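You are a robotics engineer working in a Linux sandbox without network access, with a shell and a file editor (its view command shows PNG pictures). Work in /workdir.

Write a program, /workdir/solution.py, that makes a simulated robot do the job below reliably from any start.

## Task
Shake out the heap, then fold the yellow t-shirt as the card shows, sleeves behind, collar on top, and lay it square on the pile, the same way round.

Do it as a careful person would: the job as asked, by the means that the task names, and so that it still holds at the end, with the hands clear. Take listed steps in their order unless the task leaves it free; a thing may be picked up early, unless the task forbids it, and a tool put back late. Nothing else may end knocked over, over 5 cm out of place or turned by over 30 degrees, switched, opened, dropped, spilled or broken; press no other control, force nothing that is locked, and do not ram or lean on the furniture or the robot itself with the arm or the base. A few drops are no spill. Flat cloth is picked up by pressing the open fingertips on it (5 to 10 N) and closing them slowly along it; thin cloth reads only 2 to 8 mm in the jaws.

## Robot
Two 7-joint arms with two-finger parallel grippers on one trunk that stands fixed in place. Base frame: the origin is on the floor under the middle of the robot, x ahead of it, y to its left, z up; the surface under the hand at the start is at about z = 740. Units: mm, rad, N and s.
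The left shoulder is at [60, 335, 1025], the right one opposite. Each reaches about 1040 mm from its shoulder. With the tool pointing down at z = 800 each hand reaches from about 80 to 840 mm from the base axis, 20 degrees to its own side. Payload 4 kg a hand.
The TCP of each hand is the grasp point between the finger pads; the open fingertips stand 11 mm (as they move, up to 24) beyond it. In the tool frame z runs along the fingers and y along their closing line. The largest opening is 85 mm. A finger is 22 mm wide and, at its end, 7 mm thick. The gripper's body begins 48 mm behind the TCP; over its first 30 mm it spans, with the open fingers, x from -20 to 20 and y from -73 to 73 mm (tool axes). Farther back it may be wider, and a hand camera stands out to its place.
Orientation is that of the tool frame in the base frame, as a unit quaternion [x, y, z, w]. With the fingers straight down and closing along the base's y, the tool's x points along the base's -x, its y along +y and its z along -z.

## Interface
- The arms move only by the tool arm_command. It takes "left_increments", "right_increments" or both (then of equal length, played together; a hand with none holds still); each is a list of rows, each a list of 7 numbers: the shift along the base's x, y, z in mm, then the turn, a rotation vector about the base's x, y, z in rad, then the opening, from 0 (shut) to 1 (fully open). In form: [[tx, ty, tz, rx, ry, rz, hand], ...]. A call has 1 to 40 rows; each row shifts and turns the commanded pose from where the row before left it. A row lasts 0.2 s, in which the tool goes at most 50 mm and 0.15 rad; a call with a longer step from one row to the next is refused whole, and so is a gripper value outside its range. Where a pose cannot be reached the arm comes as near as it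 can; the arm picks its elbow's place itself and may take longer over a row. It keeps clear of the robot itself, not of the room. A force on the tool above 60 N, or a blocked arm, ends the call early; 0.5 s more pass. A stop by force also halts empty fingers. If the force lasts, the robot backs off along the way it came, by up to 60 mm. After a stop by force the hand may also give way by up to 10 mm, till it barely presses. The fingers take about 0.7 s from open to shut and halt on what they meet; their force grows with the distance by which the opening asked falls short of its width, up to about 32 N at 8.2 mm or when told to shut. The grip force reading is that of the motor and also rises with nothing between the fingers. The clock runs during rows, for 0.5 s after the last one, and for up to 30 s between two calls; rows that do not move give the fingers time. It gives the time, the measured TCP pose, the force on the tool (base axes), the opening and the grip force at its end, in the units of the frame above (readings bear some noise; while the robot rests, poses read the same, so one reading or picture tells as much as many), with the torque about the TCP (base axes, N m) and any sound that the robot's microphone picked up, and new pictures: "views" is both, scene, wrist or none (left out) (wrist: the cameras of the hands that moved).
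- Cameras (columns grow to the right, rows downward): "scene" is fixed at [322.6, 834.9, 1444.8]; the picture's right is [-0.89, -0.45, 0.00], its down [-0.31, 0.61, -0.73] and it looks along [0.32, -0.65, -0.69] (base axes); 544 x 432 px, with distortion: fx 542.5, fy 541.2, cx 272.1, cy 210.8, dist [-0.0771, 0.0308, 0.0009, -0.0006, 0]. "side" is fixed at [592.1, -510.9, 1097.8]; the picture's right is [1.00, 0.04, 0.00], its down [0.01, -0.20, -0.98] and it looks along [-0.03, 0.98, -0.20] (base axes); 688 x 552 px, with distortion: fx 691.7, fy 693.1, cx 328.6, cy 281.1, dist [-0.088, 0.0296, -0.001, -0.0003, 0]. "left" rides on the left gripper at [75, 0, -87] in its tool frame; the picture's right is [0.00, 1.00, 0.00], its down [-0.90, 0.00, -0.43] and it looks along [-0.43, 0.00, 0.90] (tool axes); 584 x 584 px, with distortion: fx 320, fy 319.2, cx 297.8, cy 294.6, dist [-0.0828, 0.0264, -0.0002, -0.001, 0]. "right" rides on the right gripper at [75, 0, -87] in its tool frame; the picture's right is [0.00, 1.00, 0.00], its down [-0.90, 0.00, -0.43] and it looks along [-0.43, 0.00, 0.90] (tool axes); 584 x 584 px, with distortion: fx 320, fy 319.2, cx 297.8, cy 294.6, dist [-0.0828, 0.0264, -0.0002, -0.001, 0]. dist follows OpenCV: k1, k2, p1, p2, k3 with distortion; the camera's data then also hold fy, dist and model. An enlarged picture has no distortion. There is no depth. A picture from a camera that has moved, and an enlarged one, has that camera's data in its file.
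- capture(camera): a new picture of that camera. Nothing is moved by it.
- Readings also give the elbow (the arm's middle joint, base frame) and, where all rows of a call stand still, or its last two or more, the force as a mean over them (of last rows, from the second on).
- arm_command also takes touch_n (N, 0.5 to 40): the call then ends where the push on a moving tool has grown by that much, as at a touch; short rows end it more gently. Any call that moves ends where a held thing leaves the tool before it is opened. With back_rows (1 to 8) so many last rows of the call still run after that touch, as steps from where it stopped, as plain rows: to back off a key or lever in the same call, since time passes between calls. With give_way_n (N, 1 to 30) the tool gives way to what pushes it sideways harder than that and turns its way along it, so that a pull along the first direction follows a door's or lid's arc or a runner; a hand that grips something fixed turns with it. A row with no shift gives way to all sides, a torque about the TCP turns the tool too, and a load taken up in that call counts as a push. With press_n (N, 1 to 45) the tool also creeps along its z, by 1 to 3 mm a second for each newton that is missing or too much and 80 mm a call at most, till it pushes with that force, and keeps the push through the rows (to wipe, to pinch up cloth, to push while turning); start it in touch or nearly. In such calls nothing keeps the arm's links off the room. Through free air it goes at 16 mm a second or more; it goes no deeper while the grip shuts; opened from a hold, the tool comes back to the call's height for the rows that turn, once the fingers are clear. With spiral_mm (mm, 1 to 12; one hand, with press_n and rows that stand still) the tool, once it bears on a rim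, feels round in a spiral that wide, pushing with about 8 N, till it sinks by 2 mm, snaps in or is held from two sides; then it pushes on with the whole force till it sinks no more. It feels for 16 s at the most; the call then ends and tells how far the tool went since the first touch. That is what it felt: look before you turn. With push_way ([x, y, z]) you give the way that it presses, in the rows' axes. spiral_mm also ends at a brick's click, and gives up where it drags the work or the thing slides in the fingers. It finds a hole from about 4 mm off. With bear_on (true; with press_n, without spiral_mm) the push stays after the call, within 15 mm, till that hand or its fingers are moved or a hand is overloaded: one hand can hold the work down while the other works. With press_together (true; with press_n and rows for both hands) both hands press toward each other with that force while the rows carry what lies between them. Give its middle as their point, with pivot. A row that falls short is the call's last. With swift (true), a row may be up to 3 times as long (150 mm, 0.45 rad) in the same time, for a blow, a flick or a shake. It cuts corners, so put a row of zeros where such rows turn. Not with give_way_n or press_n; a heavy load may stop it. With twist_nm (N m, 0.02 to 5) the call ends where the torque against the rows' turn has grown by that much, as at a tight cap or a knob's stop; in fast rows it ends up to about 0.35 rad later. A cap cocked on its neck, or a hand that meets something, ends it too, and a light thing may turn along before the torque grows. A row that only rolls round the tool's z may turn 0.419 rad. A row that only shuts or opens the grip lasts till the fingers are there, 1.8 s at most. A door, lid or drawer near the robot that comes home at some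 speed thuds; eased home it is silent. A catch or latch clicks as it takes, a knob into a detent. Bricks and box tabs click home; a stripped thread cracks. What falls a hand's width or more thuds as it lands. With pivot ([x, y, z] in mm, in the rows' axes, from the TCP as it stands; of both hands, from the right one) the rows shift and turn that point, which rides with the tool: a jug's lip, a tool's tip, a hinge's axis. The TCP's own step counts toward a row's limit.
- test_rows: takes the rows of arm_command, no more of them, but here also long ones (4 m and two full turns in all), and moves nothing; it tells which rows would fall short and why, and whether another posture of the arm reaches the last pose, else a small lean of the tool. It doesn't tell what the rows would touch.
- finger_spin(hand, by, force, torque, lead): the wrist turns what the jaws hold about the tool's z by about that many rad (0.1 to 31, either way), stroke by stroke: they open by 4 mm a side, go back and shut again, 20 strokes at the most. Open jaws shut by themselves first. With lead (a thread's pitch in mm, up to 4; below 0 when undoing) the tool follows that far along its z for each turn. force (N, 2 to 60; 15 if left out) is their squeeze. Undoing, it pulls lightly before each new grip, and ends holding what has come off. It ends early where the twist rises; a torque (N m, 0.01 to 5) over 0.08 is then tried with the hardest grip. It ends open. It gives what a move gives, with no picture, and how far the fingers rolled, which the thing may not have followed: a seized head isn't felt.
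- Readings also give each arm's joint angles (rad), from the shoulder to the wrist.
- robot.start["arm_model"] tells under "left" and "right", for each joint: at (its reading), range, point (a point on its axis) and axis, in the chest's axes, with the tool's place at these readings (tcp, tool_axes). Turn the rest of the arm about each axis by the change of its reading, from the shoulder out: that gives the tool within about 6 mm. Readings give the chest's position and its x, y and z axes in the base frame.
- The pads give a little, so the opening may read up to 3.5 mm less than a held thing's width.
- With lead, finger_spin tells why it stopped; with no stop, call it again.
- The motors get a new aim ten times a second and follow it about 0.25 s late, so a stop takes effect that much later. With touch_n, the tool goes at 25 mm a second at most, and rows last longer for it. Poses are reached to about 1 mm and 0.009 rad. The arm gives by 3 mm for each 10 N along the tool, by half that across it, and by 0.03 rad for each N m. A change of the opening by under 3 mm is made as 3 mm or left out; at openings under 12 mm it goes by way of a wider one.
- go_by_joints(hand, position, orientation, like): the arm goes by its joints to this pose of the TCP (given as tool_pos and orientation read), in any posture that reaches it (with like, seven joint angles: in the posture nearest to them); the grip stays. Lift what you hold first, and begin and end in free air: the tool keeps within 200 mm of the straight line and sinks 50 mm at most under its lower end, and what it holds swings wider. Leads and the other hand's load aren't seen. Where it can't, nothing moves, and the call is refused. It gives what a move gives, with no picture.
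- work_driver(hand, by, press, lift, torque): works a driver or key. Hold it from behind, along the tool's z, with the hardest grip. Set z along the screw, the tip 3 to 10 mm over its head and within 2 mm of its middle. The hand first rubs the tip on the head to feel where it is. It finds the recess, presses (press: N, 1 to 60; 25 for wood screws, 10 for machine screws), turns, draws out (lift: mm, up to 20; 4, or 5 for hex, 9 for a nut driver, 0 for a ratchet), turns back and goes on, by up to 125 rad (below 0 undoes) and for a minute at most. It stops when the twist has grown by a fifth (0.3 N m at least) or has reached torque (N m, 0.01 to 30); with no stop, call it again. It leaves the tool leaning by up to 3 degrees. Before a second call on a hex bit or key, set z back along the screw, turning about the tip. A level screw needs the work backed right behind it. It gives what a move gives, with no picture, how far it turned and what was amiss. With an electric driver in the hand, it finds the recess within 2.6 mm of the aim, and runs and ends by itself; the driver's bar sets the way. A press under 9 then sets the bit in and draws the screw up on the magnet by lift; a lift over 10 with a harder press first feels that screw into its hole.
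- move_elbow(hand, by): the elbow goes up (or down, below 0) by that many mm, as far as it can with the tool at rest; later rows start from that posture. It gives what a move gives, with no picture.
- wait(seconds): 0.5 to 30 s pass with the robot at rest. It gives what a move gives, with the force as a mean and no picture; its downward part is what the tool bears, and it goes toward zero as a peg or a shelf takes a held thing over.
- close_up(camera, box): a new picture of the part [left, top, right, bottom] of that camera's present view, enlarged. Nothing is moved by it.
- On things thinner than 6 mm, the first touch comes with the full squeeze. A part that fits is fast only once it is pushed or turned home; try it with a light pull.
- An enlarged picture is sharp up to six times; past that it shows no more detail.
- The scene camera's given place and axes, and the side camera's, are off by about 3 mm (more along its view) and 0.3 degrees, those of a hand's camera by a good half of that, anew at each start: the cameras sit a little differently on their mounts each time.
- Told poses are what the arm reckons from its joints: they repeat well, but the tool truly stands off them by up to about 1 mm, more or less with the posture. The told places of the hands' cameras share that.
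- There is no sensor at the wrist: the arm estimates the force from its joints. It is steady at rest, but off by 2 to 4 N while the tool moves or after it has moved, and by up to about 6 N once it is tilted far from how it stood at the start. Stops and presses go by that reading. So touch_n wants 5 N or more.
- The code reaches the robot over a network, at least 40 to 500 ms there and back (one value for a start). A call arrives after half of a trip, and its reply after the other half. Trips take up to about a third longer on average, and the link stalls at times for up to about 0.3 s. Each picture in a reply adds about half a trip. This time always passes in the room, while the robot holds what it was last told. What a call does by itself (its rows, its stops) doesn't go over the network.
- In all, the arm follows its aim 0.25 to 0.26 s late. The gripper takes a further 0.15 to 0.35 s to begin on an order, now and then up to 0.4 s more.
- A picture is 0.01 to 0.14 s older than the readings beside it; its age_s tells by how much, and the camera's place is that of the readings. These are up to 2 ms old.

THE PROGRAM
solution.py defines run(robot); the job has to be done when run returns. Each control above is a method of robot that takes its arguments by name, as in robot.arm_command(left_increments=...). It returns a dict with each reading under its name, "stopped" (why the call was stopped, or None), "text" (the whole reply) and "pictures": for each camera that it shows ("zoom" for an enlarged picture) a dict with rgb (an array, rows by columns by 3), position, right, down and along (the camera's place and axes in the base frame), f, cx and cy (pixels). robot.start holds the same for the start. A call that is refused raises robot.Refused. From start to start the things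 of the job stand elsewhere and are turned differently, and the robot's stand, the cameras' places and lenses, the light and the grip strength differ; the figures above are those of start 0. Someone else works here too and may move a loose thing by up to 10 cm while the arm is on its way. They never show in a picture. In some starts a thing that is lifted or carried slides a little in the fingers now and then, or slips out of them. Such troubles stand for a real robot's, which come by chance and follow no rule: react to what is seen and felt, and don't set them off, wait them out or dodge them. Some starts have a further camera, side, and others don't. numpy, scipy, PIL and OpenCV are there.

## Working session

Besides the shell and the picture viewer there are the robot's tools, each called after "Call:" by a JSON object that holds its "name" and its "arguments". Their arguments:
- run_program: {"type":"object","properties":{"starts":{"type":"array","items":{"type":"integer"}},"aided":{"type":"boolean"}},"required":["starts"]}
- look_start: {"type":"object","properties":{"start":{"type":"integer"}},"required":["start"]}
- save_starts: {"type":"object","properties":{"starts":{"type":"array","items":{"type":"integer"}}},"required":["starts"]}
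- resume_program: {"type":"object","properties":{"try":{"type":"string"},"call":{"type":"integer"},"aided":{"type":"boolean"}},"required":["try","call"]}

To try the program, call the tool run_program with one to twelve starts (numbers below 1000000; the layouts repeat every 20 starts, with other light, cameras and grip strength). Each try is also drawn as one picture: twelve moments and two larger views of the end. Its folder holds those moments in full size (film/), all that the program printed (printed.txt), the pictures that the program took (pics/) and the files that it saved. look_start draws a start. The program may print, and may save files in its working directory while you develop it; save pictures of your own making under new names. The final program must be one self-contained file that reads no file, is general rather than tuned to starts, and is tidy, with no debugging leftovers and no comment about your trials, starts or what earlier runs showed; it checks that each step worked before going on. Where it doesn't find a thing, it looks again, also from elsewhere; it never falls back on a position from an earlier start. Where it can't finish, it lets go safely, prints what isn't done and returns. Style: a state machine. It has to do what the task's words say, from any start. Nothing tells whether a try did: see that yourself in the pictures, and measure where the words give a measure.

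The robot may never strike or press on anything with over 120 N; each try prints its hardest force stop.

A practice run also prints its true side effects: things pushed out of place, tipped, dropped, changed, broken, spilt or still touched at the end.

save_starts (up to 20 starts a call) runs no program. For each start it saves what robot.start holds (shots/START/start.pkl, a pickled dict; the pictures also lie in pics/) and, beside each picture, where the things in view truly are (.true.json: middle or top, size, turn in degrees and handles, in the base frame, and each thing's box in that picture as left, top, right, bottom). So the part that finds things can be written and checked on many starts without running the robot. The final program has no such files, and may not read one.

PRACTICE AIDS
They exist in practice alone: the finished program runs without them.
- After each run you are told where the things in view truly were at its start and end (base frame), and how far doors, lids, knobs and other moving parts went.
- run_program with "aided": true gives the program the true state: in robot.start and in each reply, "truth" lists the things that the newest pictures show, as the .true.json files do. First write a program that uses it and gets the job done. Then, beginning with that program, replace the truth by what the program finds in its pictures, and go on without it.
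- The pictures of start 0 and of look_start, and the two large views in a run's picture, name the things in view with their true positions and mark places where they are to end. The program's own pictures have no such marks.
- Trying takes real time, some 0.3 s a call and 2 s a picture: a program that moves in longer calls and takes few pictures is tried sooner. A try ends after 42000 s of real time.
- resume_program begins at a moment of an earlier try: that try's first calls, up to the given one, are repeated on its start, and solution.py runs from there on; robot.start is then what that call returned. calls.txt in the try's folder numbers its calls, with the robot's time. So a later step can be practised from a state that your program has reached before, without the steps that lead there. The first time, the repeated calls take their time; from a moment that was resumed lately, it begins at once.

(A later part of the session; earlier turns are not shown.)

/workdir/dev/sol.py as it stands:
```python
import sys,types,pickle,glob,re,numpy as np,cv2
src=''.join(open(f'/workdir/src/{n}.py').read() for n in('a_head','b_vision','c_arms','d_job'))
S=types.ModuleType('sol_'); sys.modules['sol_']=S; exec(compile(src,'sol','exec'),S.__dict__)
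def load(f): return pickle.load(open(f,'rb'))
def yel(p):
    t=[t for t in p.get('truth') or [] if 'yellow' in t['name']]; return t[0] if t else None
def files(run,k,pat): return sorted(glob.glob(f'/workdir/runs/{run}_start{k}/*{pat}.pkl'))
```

```bash
cd /workdir && sed -n 290,540p src/d_job.py; cat dev/fake2.py; ls runs | tr '\n' ' '; ls dev
```

```text
            raise GiveUp("the heap shows no corners to take it by")
        corners = sorted(pairs[(self.visits[State.SHAKE] - 1) // 2 % len(pairs)], key=lambda p: -p[1])
        line = heading(corners[0] - corners[1])
        yaw = line if line < 150 else line - 180
        opening, inset = self.TIP_GRIP
        points = [corners[0] - unit(line) * inset, corners[1] + unit(line) * inset]
        targets = {hand: pinch_pose(hand, point, self.level_at(point), yaw)
                   for hand, point in zip(HANDS, points)}
        if not arms.pinch(targets, opening, clearance=135):
            raise Trouble("a corner of the heap wasn't caught")
        yaws = np.array([yaw + 90 - line, np.clip(targets["right"][3], -90, 100)])
        front = Frame(np.array([520.0, 380.0]), 0)
        spacing, high = min(norm(points[0] - points[1]) + 80, 400), 1185
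        arms.move(Way(arms.offset(HANDS, up=50), step=25), Way(both(front, 0, high, spacing, yaws)))
        slack = arms.tension()
        while spacing < self.SHAKE_SPACING and arms.tension() - slack < 4.0:
            spacing = min(spacing + 50, self.SHAKE_SPACING)
            arms.move(Way(both(front, 0, high, spacing, yaws)))
        if arms.tension() - slack >= 4.0:
            spacing -= 25
        self.shake_between(both(front, 0, high, spacing, yaws))
        line = self.sideways_line(0)
        leans = (unit(0) * 20, unit(75) * 36)
        turned = yaws - [85, 0]
        arms.move(Way(both(Frame(line.at(-300), -45), 0, high, spacing, yaws - [45, 0], ((0, 0), leans[1]))),
                  *(Way(both(line, -y, z, np.interp(z, (790, 910, 1080), (320, spacing - 20, spacing)), turned, leans))
                    for y, z in self.SHAKE_PATH))
        arms.let_go(HANDS, 60)
        return State.ASSESS

    def spread(self):
        arms, hem = self.arms, self.hem
        self.face_known = False
        place = self.flat_place()
        # Which hand takes which corner decides the face that comes to lie on top.
        crossed = self.face_up
        line = hem.angle + (-90 if crossed else 90)
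        direct = abs(wrap(line - 90)) < 115
        if not direct:
            crossed, line = not crossed, line + 180
        line = 90 + wrap(line - 90)
        yaw = line if line < 135 else line - 180
        yaws = np.array([yaw, yaw])
        if crossed and self.CROSS_ASKEW:
            # A pinch across the very corner turns over without leaving a band along the hem.
            opening, inset = self.CROSS_GRIP
            outline = self.cloth.rounded(4)
            outward = [unit(hem.angle + side * 45) for side in (-1, 1)]
            points = [outline[np.argmax(outline @ way)] - way * inset for way in outward]
            askew, yaws = np.array([-1, 1]) * self.CROSS_ASKEW, np.array([line, line - 180])
            held = (inset + opening / 2) * 0.7
            spacing = min(SHIRT_WIDTH - 1.41 * (inset + opening / 4), norm(points[0] - points[1]) + 10)
        else:
            opening, inset = self.CROSS_GRIP if crossed else self.HEM_GRIP
            margin = 15 if crossed else 22
            points = self.cloth.grip_points(hem, -25, inset, margin)[::-1 if crossed else 1]
            askew = np.array([0, 40 if line > 135 else 0])
            held = inset + opening / 2
            spacing = norm(points[0] - points[1])
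            spacing += np.clip(SHIRT_WIDTH - 4 - 2 * margin - spacing, -4, 12)
        targets = {hand: pinch_pose(hand, point, TABLE, yaw)
                   for hand, point, yaw in zip(HANDS, points, yaws + askew)}
        if not arms.pinch(targets, opening):
            raise Trouble("a corner of the hem wasn't caught")
        yaws = yaws + 90 - line
        start_yaws = np.array([targets[hand][3] for hand in HANDS])
        front = Frame(np.array([480.0, 370.0]), 0)
        halfway = Frame((np.mean(points, 0) + [520, 370]) / 2, 0.4 * (line - 90))
        arms.move(Way(arms.offset(HANDS, up=40), step=20),
                  Way(both(halfway, 0, 930, spacing, 0.4 * start_yaws + 0.6 * yaws, ((0, 0), unit(60) * 20))),
                  Way(both(front, 0, 1220, spacing, yaws)))
        self.shake_between(both(front, 0, 1220, spacing, yaws))
        if not direct:
            line = self.sideways_line(230)
            arms.move(*(Way(both(line, along, z, spacing, yaws - 90))
                        for along, z in ((-200, 1210), (-260, 1120), (-230, 950), (0, TABLE + 25))))
            arms.let_go(HANDS, opening)
            self.face_up, self.face_known = self.face_up != crossed, True
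            return State.ASSESS
        height, sweep = self.SPREAD_RELEASE
        behind = Frame(place.at((self.edge - 55 - place.origin[0]) / place.ahead[0]), 0)
        yaws_there, leans = yaws + place.angle, (place.ahead * 20, (0, 0))
        end = Way(both(place, -held, TABLE + height + 8, spacing, yaws_there, leans), step=25)
        arms.move(Way(both(behind, 0, 1200, spacing, yaws)), Way(both(behind, 0, 1050, spacing, yaws)),
                  Way(both(place, -held - 60, 800, spacing, yaws_there, leans), step=110), end, swift=True)
        arms.check_hold(HANDS)
        arms.let_go(HANDS, opening, place.ahead * (sweep if crossed else 0))
        return State.ASSESS

    def fold_sleeve(self, side):
        """Carry that side's sleeve across; the side follows it most of the way to the hem."""
        arms, top = self.arms, self.top
        out = top.left * side
        opening, inset = self.SLEEVE_GRIP
        board = Box(self.pile.origin, self.pile.angle, 250, 250)
        for _ in range(3):
            outline = self.cloth.rounded(10)
            outline = outline[(top.local(outline)[0] < 200) & (outline[:, 0] > self.edge + 25)]
            point = outline[np.argmax(outline @ out)] - out * inset
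            while board.distance(point + out * opening / 2) < 18:
                point -= out * 3
            if arms.pinch({"left": pinch_pose("left", point, TABLE, top.angle)}, opening):
                break
            arms.let_go(["left"], opening)
            self.look()
        arms.check_hold(["left"])
        seam = side * np.median(self.cloth.sides(top, np.arange(200.0, 251.0, 10.0))[:, max(side, 0)])
        fold = np.clip(seam - SHIRT_WIDTH / 2, -25, 25) + self.HALF_WIDTH
        radius = side * top.local(point)[1] - fold - self.SIDE_GIVE
        height, sweep = self.SIDE_RELEASE
        share, rise = self.SIDE_APEX
        path = ((0.3 * share, 0.65 * rise * radius), (share, rise * radius), (1, height))
        arms.move(*(Way({"left": pose(point - out * 2 * radius * part, TABLE + z, top.angle,
                                      out * self.SIDE_LEAN * part)}, step=28) for part, z in path))
        arms.check_hold(["left"])
        arms.let_go(["left"], opening, -out * sweep)

    def fold_sides(self):
        for side in (-1, 1):
            if self.CORNER_FIRST:
                self.fold_corner(side, self.HALF_WIDTH + 4)
            self.fold_sleeve(side)
            if side < 0:
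                right = -np.median(self.look().sides(self.top, np.arange(60.0, 221.0, 20.0))[:, 0])
                if abs(right - FOLDED_WIDTH / 2) > 45:
                    raise Trouble("the right side didn't fold in")
        if abs(self.strip_width() - FOLDED_WIDTH) > 60:
            raise Trouble("the left side didn't fold in")
        return State.FOLD_CORNERS

    def strip_width(self):
        """Look again, and centre the frame on the upper half of the folded strip."""
        stations = np.arange(60.0, 221.0, 20.0)
        sides = self.look().sides(self.top, stations)
        slope, shift = np.polyfit(stations, sides.mean(1), 1)
        self.top = Frame(self.top.at(0, shift), self.top.angle + math.degrees(math.atan(slope)))
        return float(np.median(np.ptp(sides, axis=1)))

    def fold_corner(self, side, half_width):
        arms, top = self.arms, self.top
        out = top.left * side
        outline = self.cloth.rounded(6)
        outline = outline[top.local(outline)[0] > 280]
        tip = outline[np.argmax(outline @ (out + 0.2 * top.ahead))]
        if side * top.local(tip)[1] < half_width + 8:
            return
        opening, inset = self.CORNER_GRIP
        if not arms.pinch({"left": pinch_pose("left", tip - out * inset, TABLE, top.angle, 28)}, opening):
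            arms.let_go(["left"], opening)
            return
        length = self.cloth.ends(top, 0, 40)[1]
        across = 2 * half_width - SHIRT_WIDTH / 2 + inset + opening / 2 + 2 - self.CORNER_OVER
        height, sweep = self.CORNER_RELEASE
        goal = pose(top.at(length - self.CORNER_SHORT, side * across), TABLE + height,
                    top.angle + side * self.CORNER_TURN, top.ahead * 22 + out * 35)
        arms.move(*self.arc({"left": goal}, 48, 8))
        arms.let_go(["left"], opening, -out * sweep)

    def fold_corners(self):
        half_width = np.median(np.ptp(self.cloth.sides(self.top, np.arange(60.0, 221.0, 20.0)), axis=1)) / 2
        for side in (-1, 1):
            self.fold_corner(side, half_width)
        self.strip_width()
        return State.FOLD_HEM

    def fold_hem(self):
        arms, cloth, top = self.arms, self.cloth, self.top
        opening, inset = self.STRIP_GRIP
        length = cloth.ends(top, 0, 60)[1]
        hands = self.HEM_HANDS
        if len(hands) == 2:
            points, tilts = cloth.grip_points(top, length - 25, inset, 28), (-15, 16)
        else:
            middle = cloth.sides(top, [length - 25]).mean()
            points, tilts = [top.at(cloth.ends(top, middle)[1] - inset, middle)], (0,)
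        targets = {hand: pinch_pose(hand, point, TABLE + 3, top.angle + 90, tilt)
                   for hand, point, tilt in zip(hands, points, tilts)}
        if not arms.pinch(targets, opening):
            raise Trouble("the hem wasn't caught")
        height, sweep = self.HEM_RELEASE
        held_at = top.local(np.mean(points, 0))[0] - opening / 2
        half = max(norm(points[0] - points[-1]) / 2 - 1, 0)
        goals = {hand: within_reach(hand, pose(top.at(2 * (FOLDED_LENGTH + 2) - held_at + self.HEM_BEND, side * half),
                                               TABLE + height, 2 * (top.angle + 90) - targets[hand][3], top.left * tilt))
                 for hand, side, tilt in zip(hands, (1, -1), tilts)}
        arms.move(*self.arc(goals, 130, 12))
        arms.check_hold(hands)
        arms.let_go(hands, opening, top.ahead * -sweep)
        self.packet = self.look(top.at(FOLDED_LENGTH / 2), 1130, TABLE + 14).box(top.angle)
        return State.TURN_OVER

    def turn_over(self):
        arms, cloth, packet = self.arms, self.cloth, self.packet
        self.find_pile()
        opening, inset = self.PACKET_GRIP
        points = cloth.grip_points(packet, packet.length / 2 - 30, inset, 28)
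        targets = {"left": pinch_pose("left", points[0], TABLE + 8, packet.angle + 90, -14),
                   "right": pinch_pose("right", points[1], TABLE + 8, packet.angle + 90, 18)}
        arms.move(Way({"right": self.RIGHT_REST}))
        if not arms.pinch(targets, opening):
            raise Trouble("the folded shirt wasn't caught")
        grip = Frame(np.mean(points, 0), heading(points[0] - points[1]) - 90)
        spacing = norm(points[0] - points[1])
        held = inset + opening / 2
        hanging = FOLDED_LENGTH + 10 - held
        pile, high = self.pile, self.pile_top + hanging + 35

        def over(frame, along, z, flipped):
            leans = [frame.left * side * -17 + frame.ahead * self.PILE_LEAN * max(flipped, 0) for side in (1, -1)]
            return both(frame, along, z, spacing, [frame.angle + 90] * 2, leans)

        far = pile.length / 2 + 22
        arms.move(Way(over(grip, -8, TABLE + 45, -1), step=18), Way(over(grip, -50, TABLE + 140, -0.5)),
                  Way(over(grip, -70, high, 0)), Way(over(pile, far, high, 0), step=35))
        arms.check_hold(HANDS)
        self.hovering()
        height, sweep, rise = self.PILE_RELEASE
        low = self.pile_top + hanging
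        first, last = far - 40, held - 116
        ways = [Way(over(pile, far, low, 0), step=20), Way(over(pile, first, low - 6, 0), step=20)]
        for part in np.linspace(0, 1, 8)[1:]:
            ways.append(Way(over(pile, first + (last - first) * part,
                                 low - 6 + (self.pile_top + height - low + 6) * part, part)))
        arms.move(*ways)
        arms.check_hold(HANDS)
        arms.let_go(HANDS, opening, pile.ahead * -sweep, rise)
        return State.INSPECT

    def hovering(self):
        pass

    def inspect(self):
        self.arms.move(Way({"left": pose((450, 420), 1050, 45)}, opening=FULL_OPENING))
        cloth = Plan(self.view_pile(self.pile.origin), self.pile_top + 16).shirt()
        if cloth is None:
            return State.ASSESS
        box = cloth.box(self.pile.angle)
        along, across = self.pile.local(box.origin)
        print(f"The shirt lies on the pile, {box.width:.0f} by {box.length:.0f} mm, {along:.0f} mm along and "
              f"{across:.0f} mm across from its middle, turned by {wrap(box.angle - self.pile.angle):.0f} degrees;"
              f" neckline {cloth.neckline(self.pile):.2f}.")
        return State.DONE


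def run(robot):
    Job(robot).run()
# dry run with a scripted flat-fold shirt and synthetic pictures
import sys,os,pickle,json,copy,math,numpy as np,cv2
sys.path.insert(0,'/workdir/dev')
from fake import *
CARD={0:((769,564),(846,149)),1:((835,615),(705,215)),2:((862,600),(862,180)),3:((815,620),(750,205)),4:((742,530),(790,115)),5:((850,585),(785,175)),6:((797,565),(785,145)),7:((840,605),(730,220)),8:((860,600),(797,185)),9:((790,540),(800,120)),10:((805,595),(750,180)),11:((758,600),(800,190)),12:((813,545),(830,125)),13:((850,630),(722,225)),14:((795,650),(800,235)),15:((790,585),(775,170)),16:((825,520),(830,105)),17:((760,560),(820,145)),18:((745,540),(850,130)),19:((705,575),(800,160))}
HALF=[(0,55),(17,90),(30,150),(92,245),(160,205),(178,160),(440,160)]
SHIRT=np.array(HALF+[(u,-v) for u,v in HALF[::-1]]+[(12,0)],float)
U=lambda a:np.array([math.cos(math.radians(a)),math.sin(math.radians(a))])
def clip(P,o,n):
    out=[]
    for a,b in zip(P,np.roll(P,-1,0)):
        da,db=(a-o)@n,(b-o)@n
        if da>=0: out.append(a)
        if da*db<0: out.append(a+(b-a)*da/(da-db))
    return np.array(out)
class Fake2(Fake):
    def __init__(s,k,verbose=False):
        Fake.__init__(s,k); s.k=k; s.st['stopped']=None; T=s.start['truth']
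        b=[t for t in T if 'blue' in t['name']][0]; s.pile=(np.array(b['centre'][:2]),b['yaw']+90)
        y=[t for t in T if 'yellow' in t['name']][0]; c=np.array(y['own_corners'])[2:,:2]; e=(c[0]-c[1])/np.linalg.norm(c[0]-c[1]); n=np.array([-e[1],e[0]]); m=c.mean(0)
        s.polys=[np.array([c[0]+22*e+12*n,m+30*e+80*n,m-30*e+80*n,c[1]-22*e+12*n,c[1]-22*e-12*n,m-80*n,c[0]+22*e-12*n])]
        s.neck=None; s.z=742; s.held={}; s.phase=0; s.A=k in(0,2,3,4,7,8,12,14,15); s.face_up=not s.A; s.maxz=0
    def tip(s,h): return np.array(s.st[h+'_tool_pos'])+22*Rot.from_quat(s.st[h+'_orientation']).apply([0,0,1.])
    def place(s,hem,ang,cut=0):
        a,l=U(ang),U(ang+90); P=hem+np.outer(SHIRT[:,0]-440,a)+np.outer(SHIRT[:,1],l)
        s.polys=[clip(P,hem-a*(440-cut),a)] if cut else [P]
        return a,l
    def arm_command(s,**kw):
        before={h:s.tip(h) for h in SH}
        if 'press_n' in kw:
            for h in SH:
                if h+'_increments' in kw: s.held[h]=s.tip(h)[:2]; s.w=85*kw[h+'_increments'][0][6]
        rel=[h for h in s.held if h+'_increments' in kw and 'press_n' not in kw and kw[h+'_increments'][0][6]>0]
        if rel:
            A=np.mean([s.held[h] for h in rel],0); B=np.mean([before[h][:2] for h in rel],0)
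            if len(rel)==2: d=before['left'][:2]-before['right'][:2]; ang=math.degrees(math.atan2(d[1],d[0]))-90
            if s.phase==0:
                a,l=s.place(B+U(ang)*235,ang,150); s.neck=(B+U(ang)*(235-160),ang) if s.A else None
                if s.A: s.neck=(B+U(ang)*(235-130),ang)
            elif s.phase==1: s.place(B+U(ang)*34,ang); s.neck=None; s.hem=(B+U(ang)*34,ang)
            elif len(rel)==1 and s.phase>=4:
                s.polys=s.polys[:-1]; s.phase-=1
            elif s.phase in(2,3,4):
                n=(B-A)/np.linalg.norm(B-A); o=(A+B)/2
                if s.phase==4: o=o+n*s.w/4+n*s.w/4
                new=[]
                for P in s.polys:
                    k_,f=clip(P,o,n),clip(P,o,-n)
                    if len(k_): new.append(k_)
                    if len(f): new.append(f-2*np.outer((f-o)@n,n))
                s.polys=new
                if s.phase==3:
                    hem,ang=s.hem; a,l=U(ang),U(ang+90)
                    s.polys+=[np.array([hem+l*g*70,hem-a*50+l*g*140,hem-a*180+l*g*80]) for g in(1,-1)]
            else:
                a,l=U(ang),U(ang+90); c=B-a*37+a*110; s.polys=[np.array([c+a*i*110+l*j*90 for i,j in((1,1),(1,-1),(-1,-1),(-1,1))])]; s.z=812; s.neck=(c+a*125,ang)
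            s.phase+=1; s.held={}
        st=Fake.arm_command(s,**kw); st['stopped']=None; return st
    def cam(s,h):
        q=Rot.from_quat(s.st[h+'_orientation']); p=np.array(s.st[h+'_tool_pos'])
        return dict(position=p+q.apply([75,0,-87]),right=q.apply([0,1,0.]),down=q.apply([-.9027,0,-.4303]),along=q.apply([-.4303,0,.9027]),f=320.,cx=292.,cy=292.)
    def render(s,c):
        im=np.zeros((584,584,3),np.uint8); im[:]=(90,90,95)
        def px(P,z):
            d=np.column_stack([P,np.broadcast_to(z,len(P))])-c['position']; w=np.maximum(d@c['along'],30)
            return np.int32(np.stack([c['f']*(d@c['right'])/w+c['cx'],c['f']*(d@c['down'])/w+c['cy']],-1)*16)
        fill=lambda P,z,col:cv2.fillPoly(im,[px(np.array(P,float),z)],col,cv2.LINE_AA,4)
        def arc(o,ang,z,col): cv2.polylines(im,[px(np.array([o+60*U(ang+t) for t in range(100,261,5)]),z)],False,col,1,cv2.LINE_AA,4)
        fill([(347,-500),(347,1000),(950,1000),(950,-500)],740,(150,105,65))
        a,b=np.array(CARD[s.k],float); fill([a,b,b+[20,0],a+[20,0]],np.array([740,740,860,860]),(225,225,220))
        o,ang=s.pile; R=lambda L,W:[o+U(ang)*i*L/2+U(ang+90)*j*W/2 for i,j in((1,1),(1,-1),(-1,-1),(-1,1))]
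        fill(R(240,240),754,(120,120,120)); fill(R(218,182),796,(60,90,170)); arc(o+U(ang)*120,ang,796,(35,55,110))
        for P in s.polys: fill(P,s.z,(220,190,50))
        if s.neck: arc(*s.neck,s.z,(160,135,35))
        return {**c,'rgb':np.clip(im+np.random.randn(584,584,3)*2,0,255).astype(np.uint8)}
    def capture(s,camera):
        if camera not in SH: raise Refused('no')
        return {'pictures':{camera:s.render(s.cam(camera))}}
    def close_up(s,camera,box):
        assert 0<=box[0]<box[2]<=584 and 0<=box[1]<box[3]<=584,box
        c=s.cam(camera); g=584/(box[2]-box[0]); c.update(f=c['f']*g,cx=(c['cx']-box[0])*g,cy=(c['cy']-box[1])*g)
        return {'pictures':{'zoom':s.render(c)}}
if __name__=='__main__':
    src=open('/workdir/solution.py').read()
    for k in map(int,sys.argv[1:]):
        d=f'/tmp/dry/{k}'; os.system(f'rm -rf {d}; mkdir -p {d}'); os.chdir(d); g={'__name__':'sol'}
        import types; m=types.ModuleType('sol'); sys.modules['sol']=m; exec(compile(src,'solution.py','exec'),m.__dict__)
        print('==',k); f=Fake2(k); m.run(f); print('   time',round(f.st['time_s']),'calls',f.n,'pile',f.pile)
        if os.path.exists('log.txt'):
            L=open('log.txt').read().split('\n')
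            for i,l in enumerate(L):
                if 'WARN' in l: print('  ',L[i-1][:L[i-1].find('t=')],l.strip())
002_start0 003_start0 003_start1 003_start12 003_start2 003_start5 003_start6 004_start0 004_start10 004_start12 004_start14 004_start15 004_start16 004_start17 004_start2 004_start5 004_start6 004_start8 004_start9 005_start1 005_start12 005_start14 005_start16 005_start19 005_start2 005_start4 005_start5 005_start6 005_start7 005_start8 005_start9 006_start1 006_start12 006_start14 006_start16 006_start19 006_start2 006_start4 006_start5 006_start6 006_start7 006_start8 006_start9 007_start14 008_start2 009_start0 009_start12 009_start14 009_start15 009_start16 009_start2 009_start3 009_start4 009_start6 009_start7 009_start8 009_start9 011_start21 011_start22 011_start23 011_start24 011_start26 011_start27 011_start29 011_start33 011_start34 011_start36 011_start37 011_start39 build.sh
cam.py
dry3.py
exp5.py
exp6.py
exp7.py
exp_base.py
exp_t.py
fake.py
fake2.py
lg.py
lib0.py
lib1.py
lib2.py
mk_layouts.py
mont.py
ov.py
p1.py
p2.py
p3.py
raw.py
sheet.py
sol.py
st.py
t_hang.py
t_place.py
t_seg.py
t_side.py
t_strip.py
t_vis.py
v.py
w.py
```

```bash
cd /workdir && cat dev/w.py | head -60; ls runs/011_start22 runs/011_start22/film; python3 dev/w.py 011 22,29,36,24,39,26 "assess_leftzoom:2:742,fold_sides_leftzoom:0:744,fold_sides_leftzoom:1:746,fold_corners_leftzoom:0:746,fold_hem_leftzoom:0:754,inspect_rightzoom:0:816" out/a.png 6 260 270 0.5
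```

```text
# python3 dev/w.py RUN ks pattern:index:z[,pattern:index:z..] out cols halfx halfy scale  -> views centred on the yellow cloth
import sys,glob,pickle; sys.path.insert(0,'/workdir/dev'); import ov,numpy as np,cv2
a=sys.argv; run,ks,pats,out,cols=a[1:6]; hx,hy,s=int(a[6]),int(a[7]),float(a[8]); ims=[]
for k in ks.split(','):
    for pt in pats.split(','):
        p,i,z=pt.split(':'); fs=sorted(glob.glob(f'/workdir/runs/{run}_start{k}/*{p}.pkl')); i=int(i); z=float(z)
        if not -len(fs)<=i<len(fs): ims.append(np.zeros((10,10,3),np.uint8)); continue
        P=pickle.load(open(fs[i],'rb')); im=ov.ortho(P,250,900,-250,750,.25,z).astype(float); r,g,b=np.moveaxis(im,-1,0)
        m=((g-b)/np.maximum(r-b,10)>.68)&((r-b)/np.maximum(r,20)>.4)&(r>40); m=cv2.morphologyEx(m.astype(np.uint8),cv2.MORPH_OPEN,np.ones((3,3)))
        q=np.argwhere(m); c=(q.min(0)+q.max(0))/2 if len(q) else np.array([80,90]); cx,cy=int(900-c[0]*4),int(750-c[1]*4)
        ims.append(ov.view(fs[i],(cx-hx,cx+hx,cy-hy,cy+hy),s,z))
ov.grid(ims,int(cols),out)
runs/011_start22:
01_survey_left.pkl
02_survey_right.pkl
03_survey_right.pkl
04_survey_rightzoom.pkl
05_survey_right.pkl
06_survey_rightzoom.pkl
07_assess_left.pkl
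08_assess_left.pkl
09_assess_leftzoom.pkl
10_assess_left.pkl
11_assess_left.pkl
12_assess_leftzoom.pkl
13_spread_left.pkl
14_spread_side.pkl
15_assess_left.pkl
16_assess_left.pkl
17_assess_leftzoom.pkl
18_fold_sides_left.pkl
19_fold_sides_side.pkl
20_fold_sides_left.pkl
21_fold_sides_left.pkl
22_fold_sides_leftzoom.pkl
23_fold_sides_left.pkl
24_fold_sides_side.pkl
25_fold_sides_left.pkl
26_fold_sides_left.pkl
27_fold_sides_leftzoom.pkl
28_fold_corners_left.pkl
29_fold_corners_side.pkl
30_fold_corners_left.pkl
31_fold_corners_side.pkl
32_fold_corners_left.pkl
33_fold_corners_left.pkl
34_fold_corners_leftzoom.pkl
35_fold_hem_left.pkl
36_fold_hem_side.pkl
37_fold_hem_left.pkl
38_fold_hem_left.pkl
39_fold_hem_leftzoom.pkl
40_fold_hem_left.pkl
41_fold_hem_leftzoom.pkl
42_turn_over_right.pkl
43_turn_over_right.pkl
44_turn_over_rightzoom.pkl
45_turn_over_right.pkl
46_turn_over_rightzoom.pkl
47_turn_over_left.pkl
48_turn_over_scene.pkl
49_turn_over_side.pkl
50_turn_over_left.pkl
51_turn_over_side.pkl
52_inspect_right.pkl
53_inspect_rightzoom.pkl
54_inspect_right.pkl
55_inspect_rightzoom.pkl
calls.txt
film
film.png
log.txt
pics
printed.txt
solution.py

runs/011_start22/film:
00_0s.png
01_11s.png
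02_31s.png
03_43s.png
04_65s.png
05_79s.png
06_98s.png
07_112s.png
08_135s.png
09_154s.png
10_178s.png
11_196s.png
```

View /workdir/out/a.png

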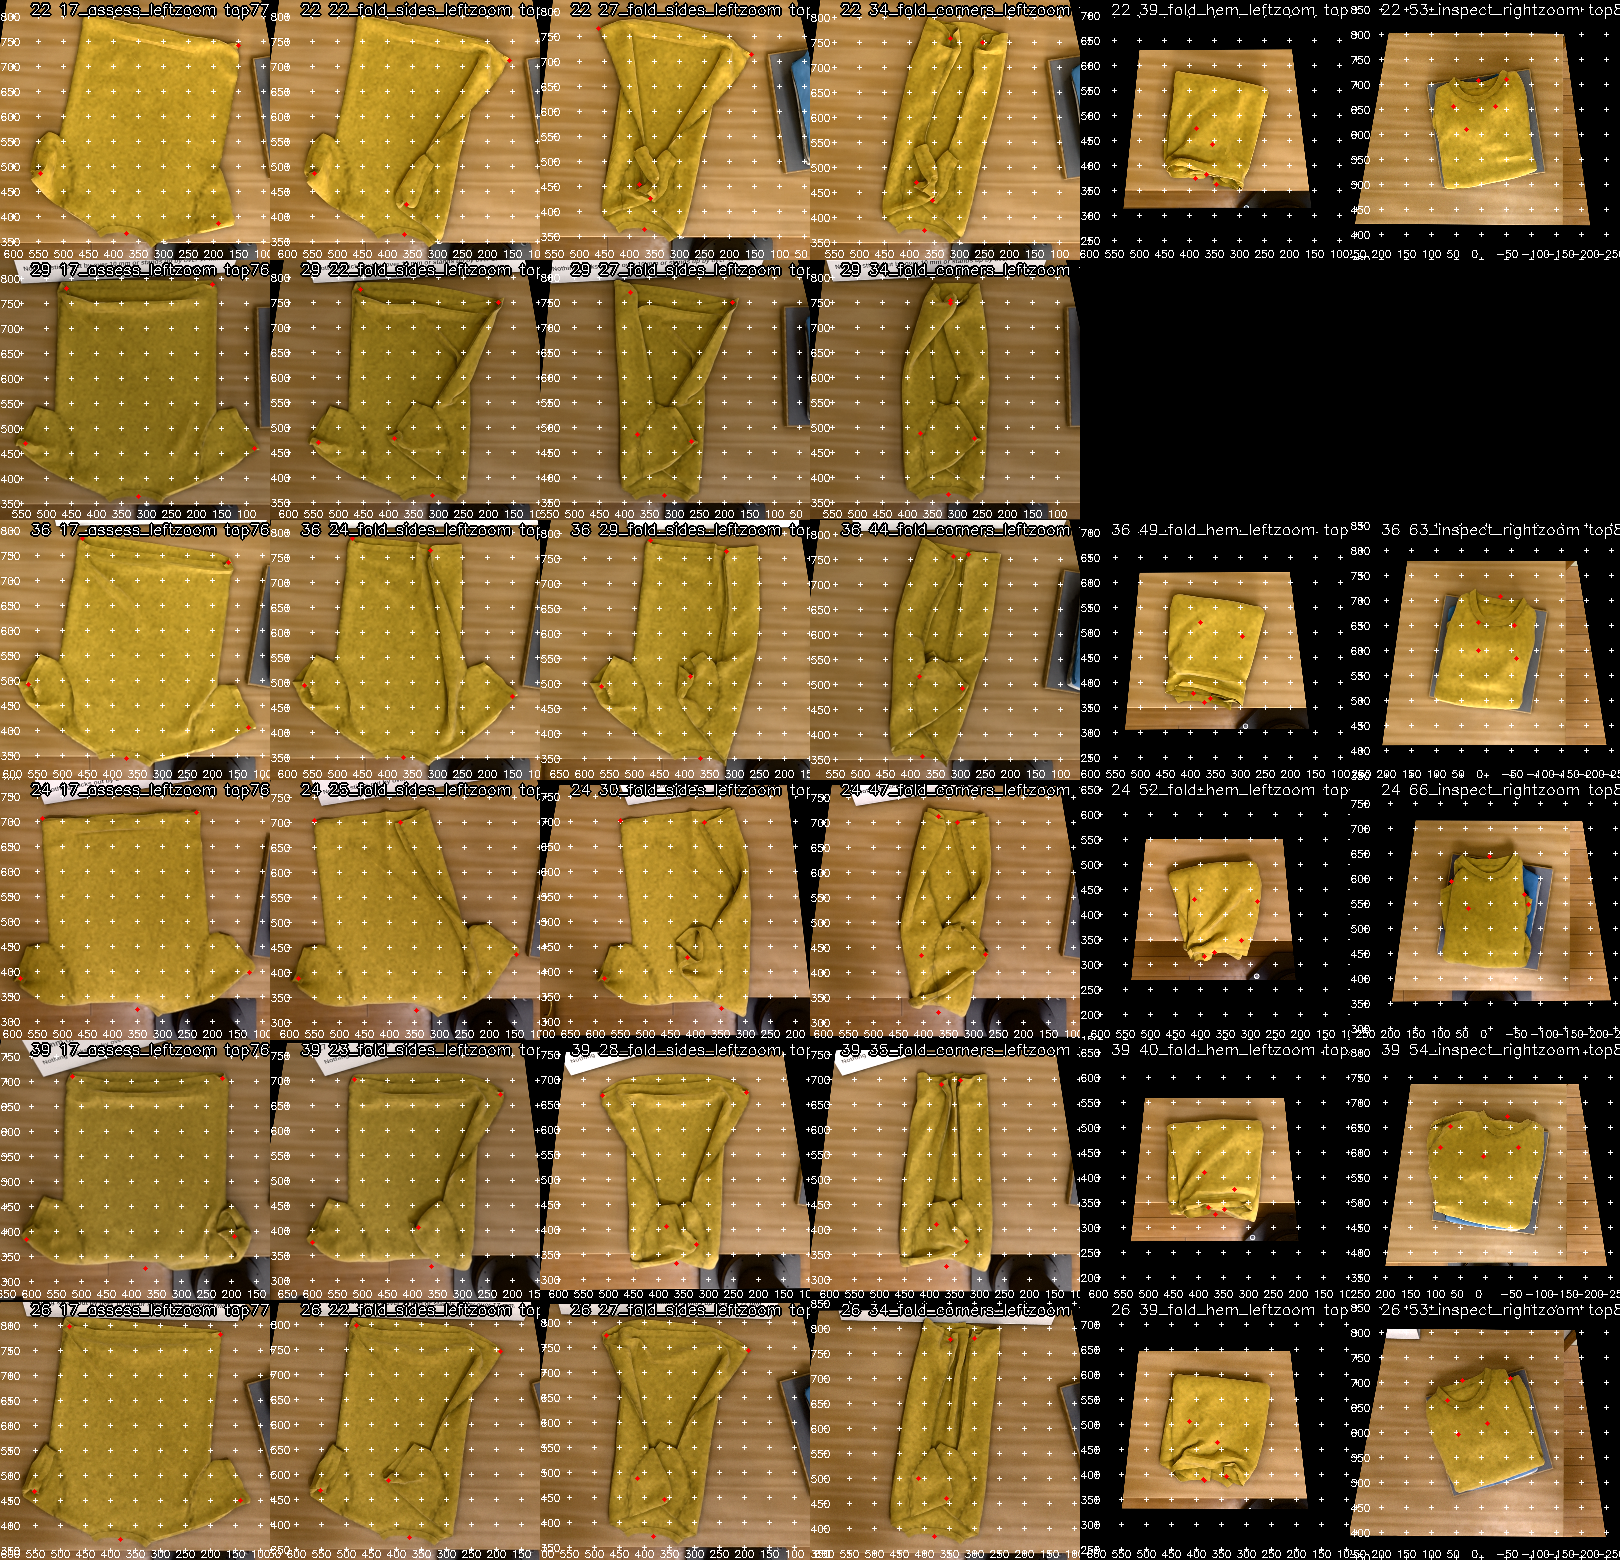

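```bash
cd /workdir && cat dev/raw.py; python3 dev/raw.py 011 22,36,39,26,33,23 "turn_over_scene:0;turn_over_side:0;turn_over_side:1;turn_over_left:0" out/a.png 4 400
```

```text
# python3 dev/raw.py RUN ks pattern:index[:l,t,r,b];... out cols size
import sys,glob,pickle,numpy as np,cv2,os; sys.path.insert(0,'/workdir/dev'); import ov
a=sys.argv; run,ks,pats,out,cols,S=a[1:7]; S=int(S); ims=[]
for k in ks.split(','):
    for pt in pats.split(';'):
        q=pt.split(':'); fs=sorted(glob.glob(f'/workdir/runs/{run}_start{k}/*{q[0]}.pkl')); i=int(q[1])
        if not -len(fs)<=i<len(fs): ims.append(np.zeros((10,10,3),np.uint8)); continue
        im=pickle.load(open(fs[i],'rb'))['rgb'][...,::-1]
        if len(q)>2: l,t,r,b=map(int,q[2].split(',')); im=im[t:b,l:r]
        im=cv2.resize(np.ascontiguousarray(im),None,fx=S/max(im.shape[:2]),fy=S/max(im.shape[:2]),interpolation=cv2.INTER_CUBIC)
        im=np.clip(im*(225/np.percentile(im,98)),0,255).astype(np.uint8)
        cv2.putText(im,k+' '+os.path.basename(fs[i])[:-4],(4,14),0,.5,(255,255,255),1); ims.append(im)
ov.grid(ims,int(cols),out)
```

View /workdir/out/a.png

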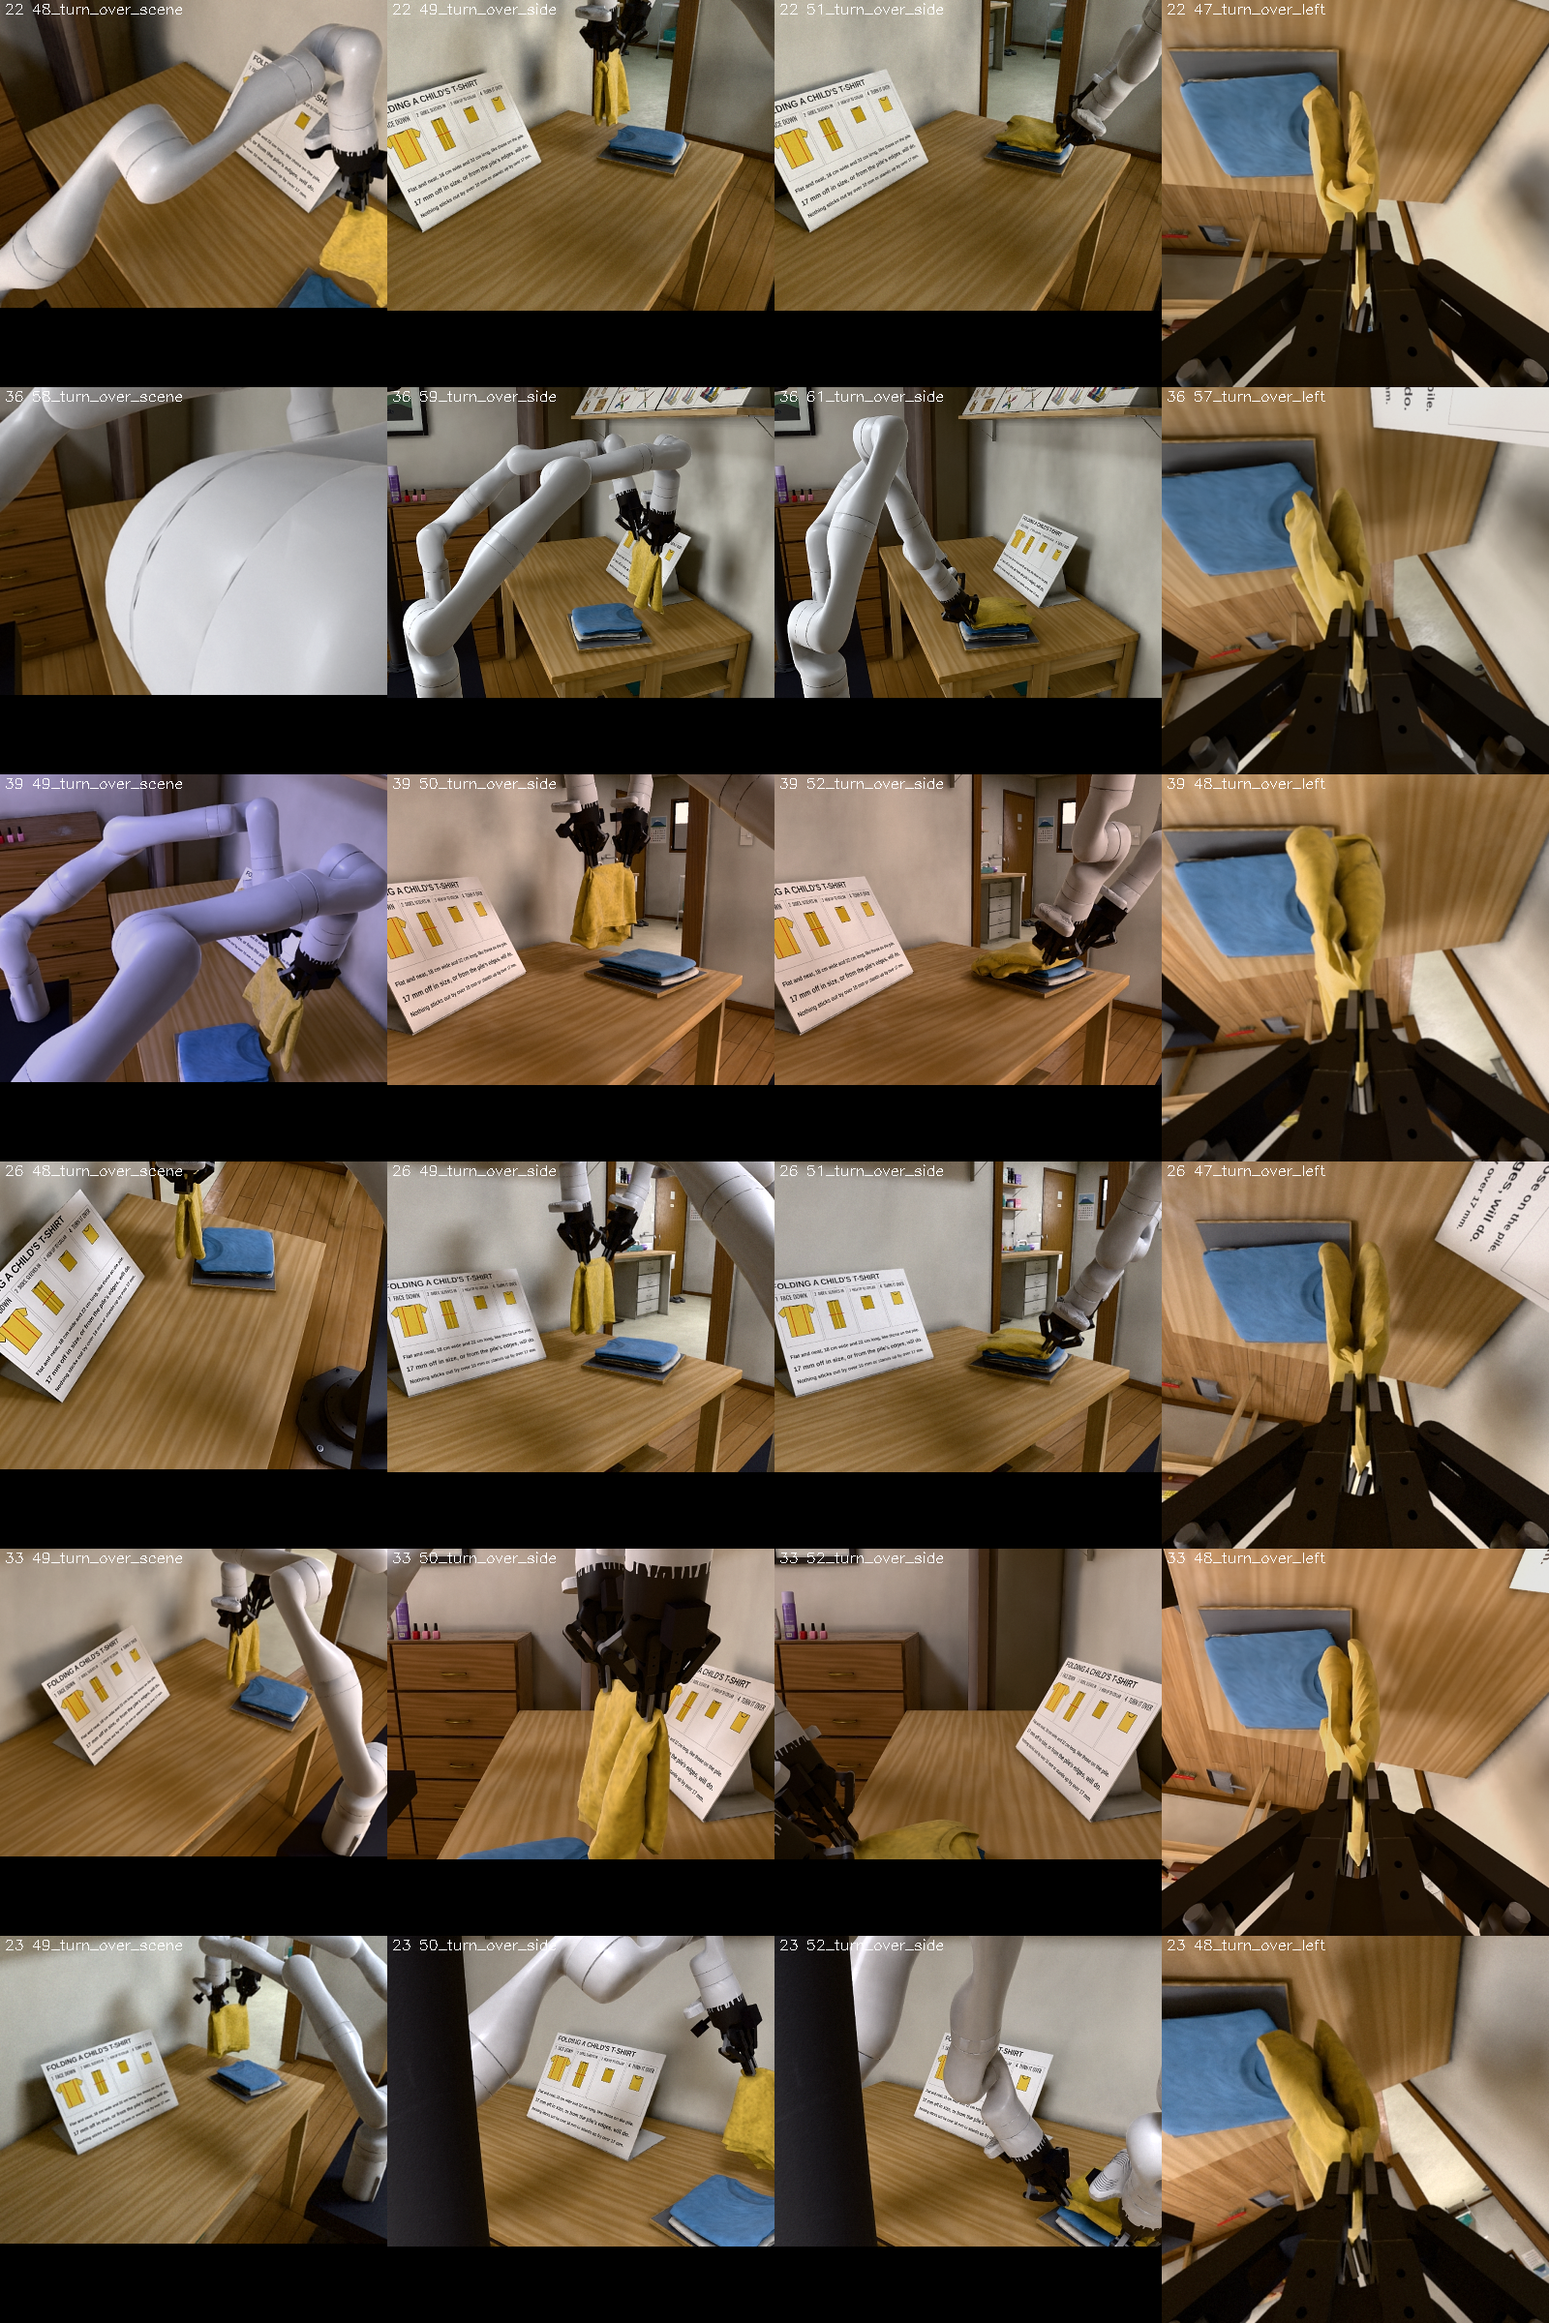

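```bash
cd /workdir/dev && cat t_strip.py; python3 t_strip.py 011 22,23,24,26,27,33,34,36,37,39; grep -h "turn_over.pinch" ../runs/011_start*/log.txt | grep -v "w36\|w35" | cut -c1-170
```

```text
import sys
from sol import *
run=sys.argv[1]
for k in sys.argv[2].split(','):
    L=open(f'/workdir/runs/{run}_start{k}/log.txt').read().split('\n')
    st=[l for l in L if l.startswith('     strip top')]
    if not st: continue
    m=re.search(r'\(\[(\d+), (\d+)\], (-?[\d.]+)\) (.*)',st[0]); top=S.Frame(np.array([float(m[1]),float(m[2])]),float(m[3])); E=np.array(eval(m[4]))
    f=files(run,k,'fold_corners_leftzoom')[-1]; y=yel(load(f)); loc=lambda p,F:tuple(np.round(F.local(np.array(p[:2]))).astype(int).tolist())
    print(k,'strip w',(E[1]-E[0]).tolist(),'mid',((E[1]+E[0])//2)[[0,4,7,9]].tolist(),'neck',loc(y['neck'],top),'hem',*[loc(p,top) for p in y['own_corners'][:2]],'tips',*[loc(p,top) for p in y['own_corners'][2:]])
    fs=files(run,k,'inspect_rightzoom')
    if not fs: continue
    c=S.Plan(load(files(run,k,'fold_hem_leftzoom')[0]),756).shirt(); P=c.sides(top,[40.,80,120,160,200])
    p=load(fs[0]); b=[t for t in p['truth'] if 'blue' in t['name']][0]; F=S.Frame(np.array(b['centre'][:2]),b['yaw']+90); c=S.Plan(p,816).shirt(); y=yel(p)
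    Q=c.sides(F,[80.,40,0,-40,-85]).round().astype(int)
    print('    packet',np.ptp(P,axis=1).round().astype(int).tolist(),'final R',Q[:,0].tolist(),'L',Q[:,1].tolist(),'w',np.ptp(Q,axis=1).tolist(),'neck',loc(y['neck'],F),'hem',*[loc(p,F) for p in y['own_corners'][:2]],'tips',*[loc(p,F) for p in y['own_corners'][2:]])
22 strip w [169, 178, 179, 179, 182, 185, 187, 188, 185, 176] mid [-2, 0, -3, -7] neck (26, -8) hem (412, 23) (418, -42) tips (88, -9) (118, 28)
    packet [160, 177, 180, 183, 189] final R [-94, -97, -94, -92, -93] L [85, 97, 95, 96, 97] w [179, 194, 189, 188, 190] neck (95, -8) hem (52, 52) (88, -61) tips (37, -31) (3, 35)
23 strip w [187, 194, 193, 193, 186, 183, 176, 167, 156, 143] mid [-2, 0, -5, -10] neck (15, -23) hem (416, -5) (415, -31) tips (76, 4) (115, -23)
    packet [184, 189, 190, 189, 188] final R [-112, -114, -110, -105, -96] L [89, 93, 97, 92, 92] w [201, 207, 207, 197, 188] neck (114, -30) hem (54, 74) (81, -79) tips (72, -29) (31, -24)
24 strip w [38, 123, 142, 171, 161, 164, 160, 162, 155, 142] mid [-31, 5, -15, -23] neck (40, 8) hem (432, 11) (419, -29) tips (153, 43) (154, -85)
    packet [119, 143, 161, 174, 179] final R [-49, -67, -70, -74, -82] L [90, 100, 106, 96, 92] w [139, 167, 176, 170, 174] neck (108, 21) hem (48, 91) (39, -57) tips (-1, 49) (21, -69)
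26 strip w [179, 186, 187, 184, 182, 179, 177, 174, 170, 163] mid [-2, 0, -1, -4] neck (21, -4) hem (415, 15) (425, -32) tips (131, 44) (98, -17)
    packet [173, 196, 200, 197, 195] final R [-101, -105, -102, -100, -97] L [102, 105, 102, 98, 92] w [203, 210, 204, 198, 189] neck (118, 14) hem (88, 53) (92, -81) tips (15, 53) (20, -9)
27 strip w [173, 178, 181, 179, 179, 178, 172, 168, 162, 152] mid [-1, 0, -10, -21] neck (20, -16) hem (430, -1) (422, -41) tips (90, 20) (131, -37)
    packet [167, 175, 177, 185, 192] final R [-115, -114, -120, -111, -96] L [75, 106, 112, 101, 88] w [190, 220, 232, 212, 184] neck (117, -39) hem (50, 108) (40, -103) tips (72, -9) (18, -33)
33 strip w [161, 179, 185, 185, 185, 186, 183, 177, 170, 156] mid [0, 0, -2, 0] neck (37, -14) hem (398, -10) (420, -48) tips (162, 42) (119, -51)
    packet [145, 177, 182, 184, 188] final R [-87, -107, -101, -94, -93] L [96, 103, 100, 96, 92] w [183, 210, 201, 190, 185] neck (88, 5) hem (76, 30) (89, -73) tips (-17, 45) (19, -32)
34 strip w [140, 156, 168, 176, 186, 187, 188, 185, 181, 174] mid [-3, 0, 1, 7] neck (30, -20) hem (428, 19) (442, -5) tips (194, -22) (169, -22)
    packet [161, 166, 178, 192, 197] final R [-87, -91, -87, -87, -88] L [100, 112, 108, 102, 100] w [187, 203, 195, 189, 188] neck (100, -9) hem (69, 58) (99, -48) tips (2, -16) (38, 29)
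36 strip w [128, 144, 154, 165, 177, 187, 190, 187, 180, 172] mid [1, 0, -2, -5] neck (12, -6) hem (418, 5) (427, -24) tips (170, 29) (160, -60)
    packet [157, 158, 174, 181, 187] final R [-89, -92, -88, -85, -84] L [76, 89, 89, 91, 94] w [165, 181, 177, 176, 178] neck (117, -10) hem (59, 24) (63, -48) tips (4, 17) (-3, -59)
37 strip w [162, 172, 180, 180, 179, 176, 175, 179, 176, 161] mid [2, 0, 1, -7] neck (18, -19) hem (382, -7) (408, -24) tips (131, 13) (95, -14)
    packet [159, 170, 178, 187, 187] final R [-111, -116, -106, -98, -83] L [95, 93, 90, 91, 88] w [206, 209, 196, 189, 171] neck (122, -7) hem (10, 13) (19, -63) tips (70, -26) (63, 5)
39 strip w [174, 183, 185, 181, 178, 171, 164, 159, 150, 141] mid [1, 0, -4, -7] neck (41, -1) hem (407, 15) (413, -22) tips (126, 19) (93, -40)
    packet [169, 182, 186, 185, 191] final R [-104, -105, -99, -96, -94] L [126, 128, 120, 106, 96] w [230, 233, 219, 202, 190] neck (123, -24) hem (46, 100) (65, -53) tips (38, 14) (89, 87)
[turn_over.pinch] #100 t=171 real=4160 l:[574, 400, 753] F[1, 0, 8] w6.0 g35 r:[551, 270, 753] F[-1, 0, 7] w6.5 g35
[turn_over.pinch] #102 t=187 real=4417 l:[555, 547, 753] F[-1, 1, 7] w6.0 g25 r:[529, 413, 755] F[1, 0, 6] w4.8 g25
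[turn_over.pinch] #126 t=246 real=5693 l:[483, 435, 752] F[3, -1, 6] w5.6 g44 r:[501, 311, 751] F[0, 0, 8] w5.2 g44
[turn_over.pinch] #100 t=174 real=3890 l:[591, 419, 753] F[0, -2, 7] w5.7 g25 r:[576, 278, 752] F[-3, 0, 7] w5.7 g25
[turn_over.pinch] #100 t=174 real=4231 l:[583, 561, 751] F[-2, 0, 9] w6.0 g21 r:[529, 434, 755] F[-4, 1, 5] w4.3 g21
[turn_over.pinch] #102 t=187 real=4677 l:[509, 434, 752] F[0, -1, 6] w7.2 g23 r:[505, 307, 753] F[-1, 0, 6] w6.0 g24
[turn_over.pinch] #125 t=211 real=4706 l:[543, 416, 753] F[-1, -1, 7] w5.1 g26 r:[530, 275, 751] F[-1, 0, 8] w5.4 g26
[turn_over.pinch] #118 t=217 real=4677 l:[567, 410, 753] F[1, -1, 7] w5.9 g36 r:[545, 279, 751] F[-1, 2, 7] w5.5 g36
[turn_over.pinch] #112 t=185 real=4440 l:[546, 425, 754] F[-1, 0, 7] w5.6 g40 r:[546, 294, 752] F[-1, 0, 7] w3.6 g41
[turn_over.pinch] #102 t=173 real=4084 l:[501, 433, 752] F[1, -1, 8] w2.1 g21 r:[506, 299, 752] F[-1, 0, 7] w6.0 g21
```

```bash
cd /workdir && python3 dev/w.py 011 22,23,24,26,27,33,34,36,37,39 "fold_hem_leftzoom:0:754,inspect_rightzoom:0:816" out/b.png 4 150 150 1.2
```

```text
(no output)
```

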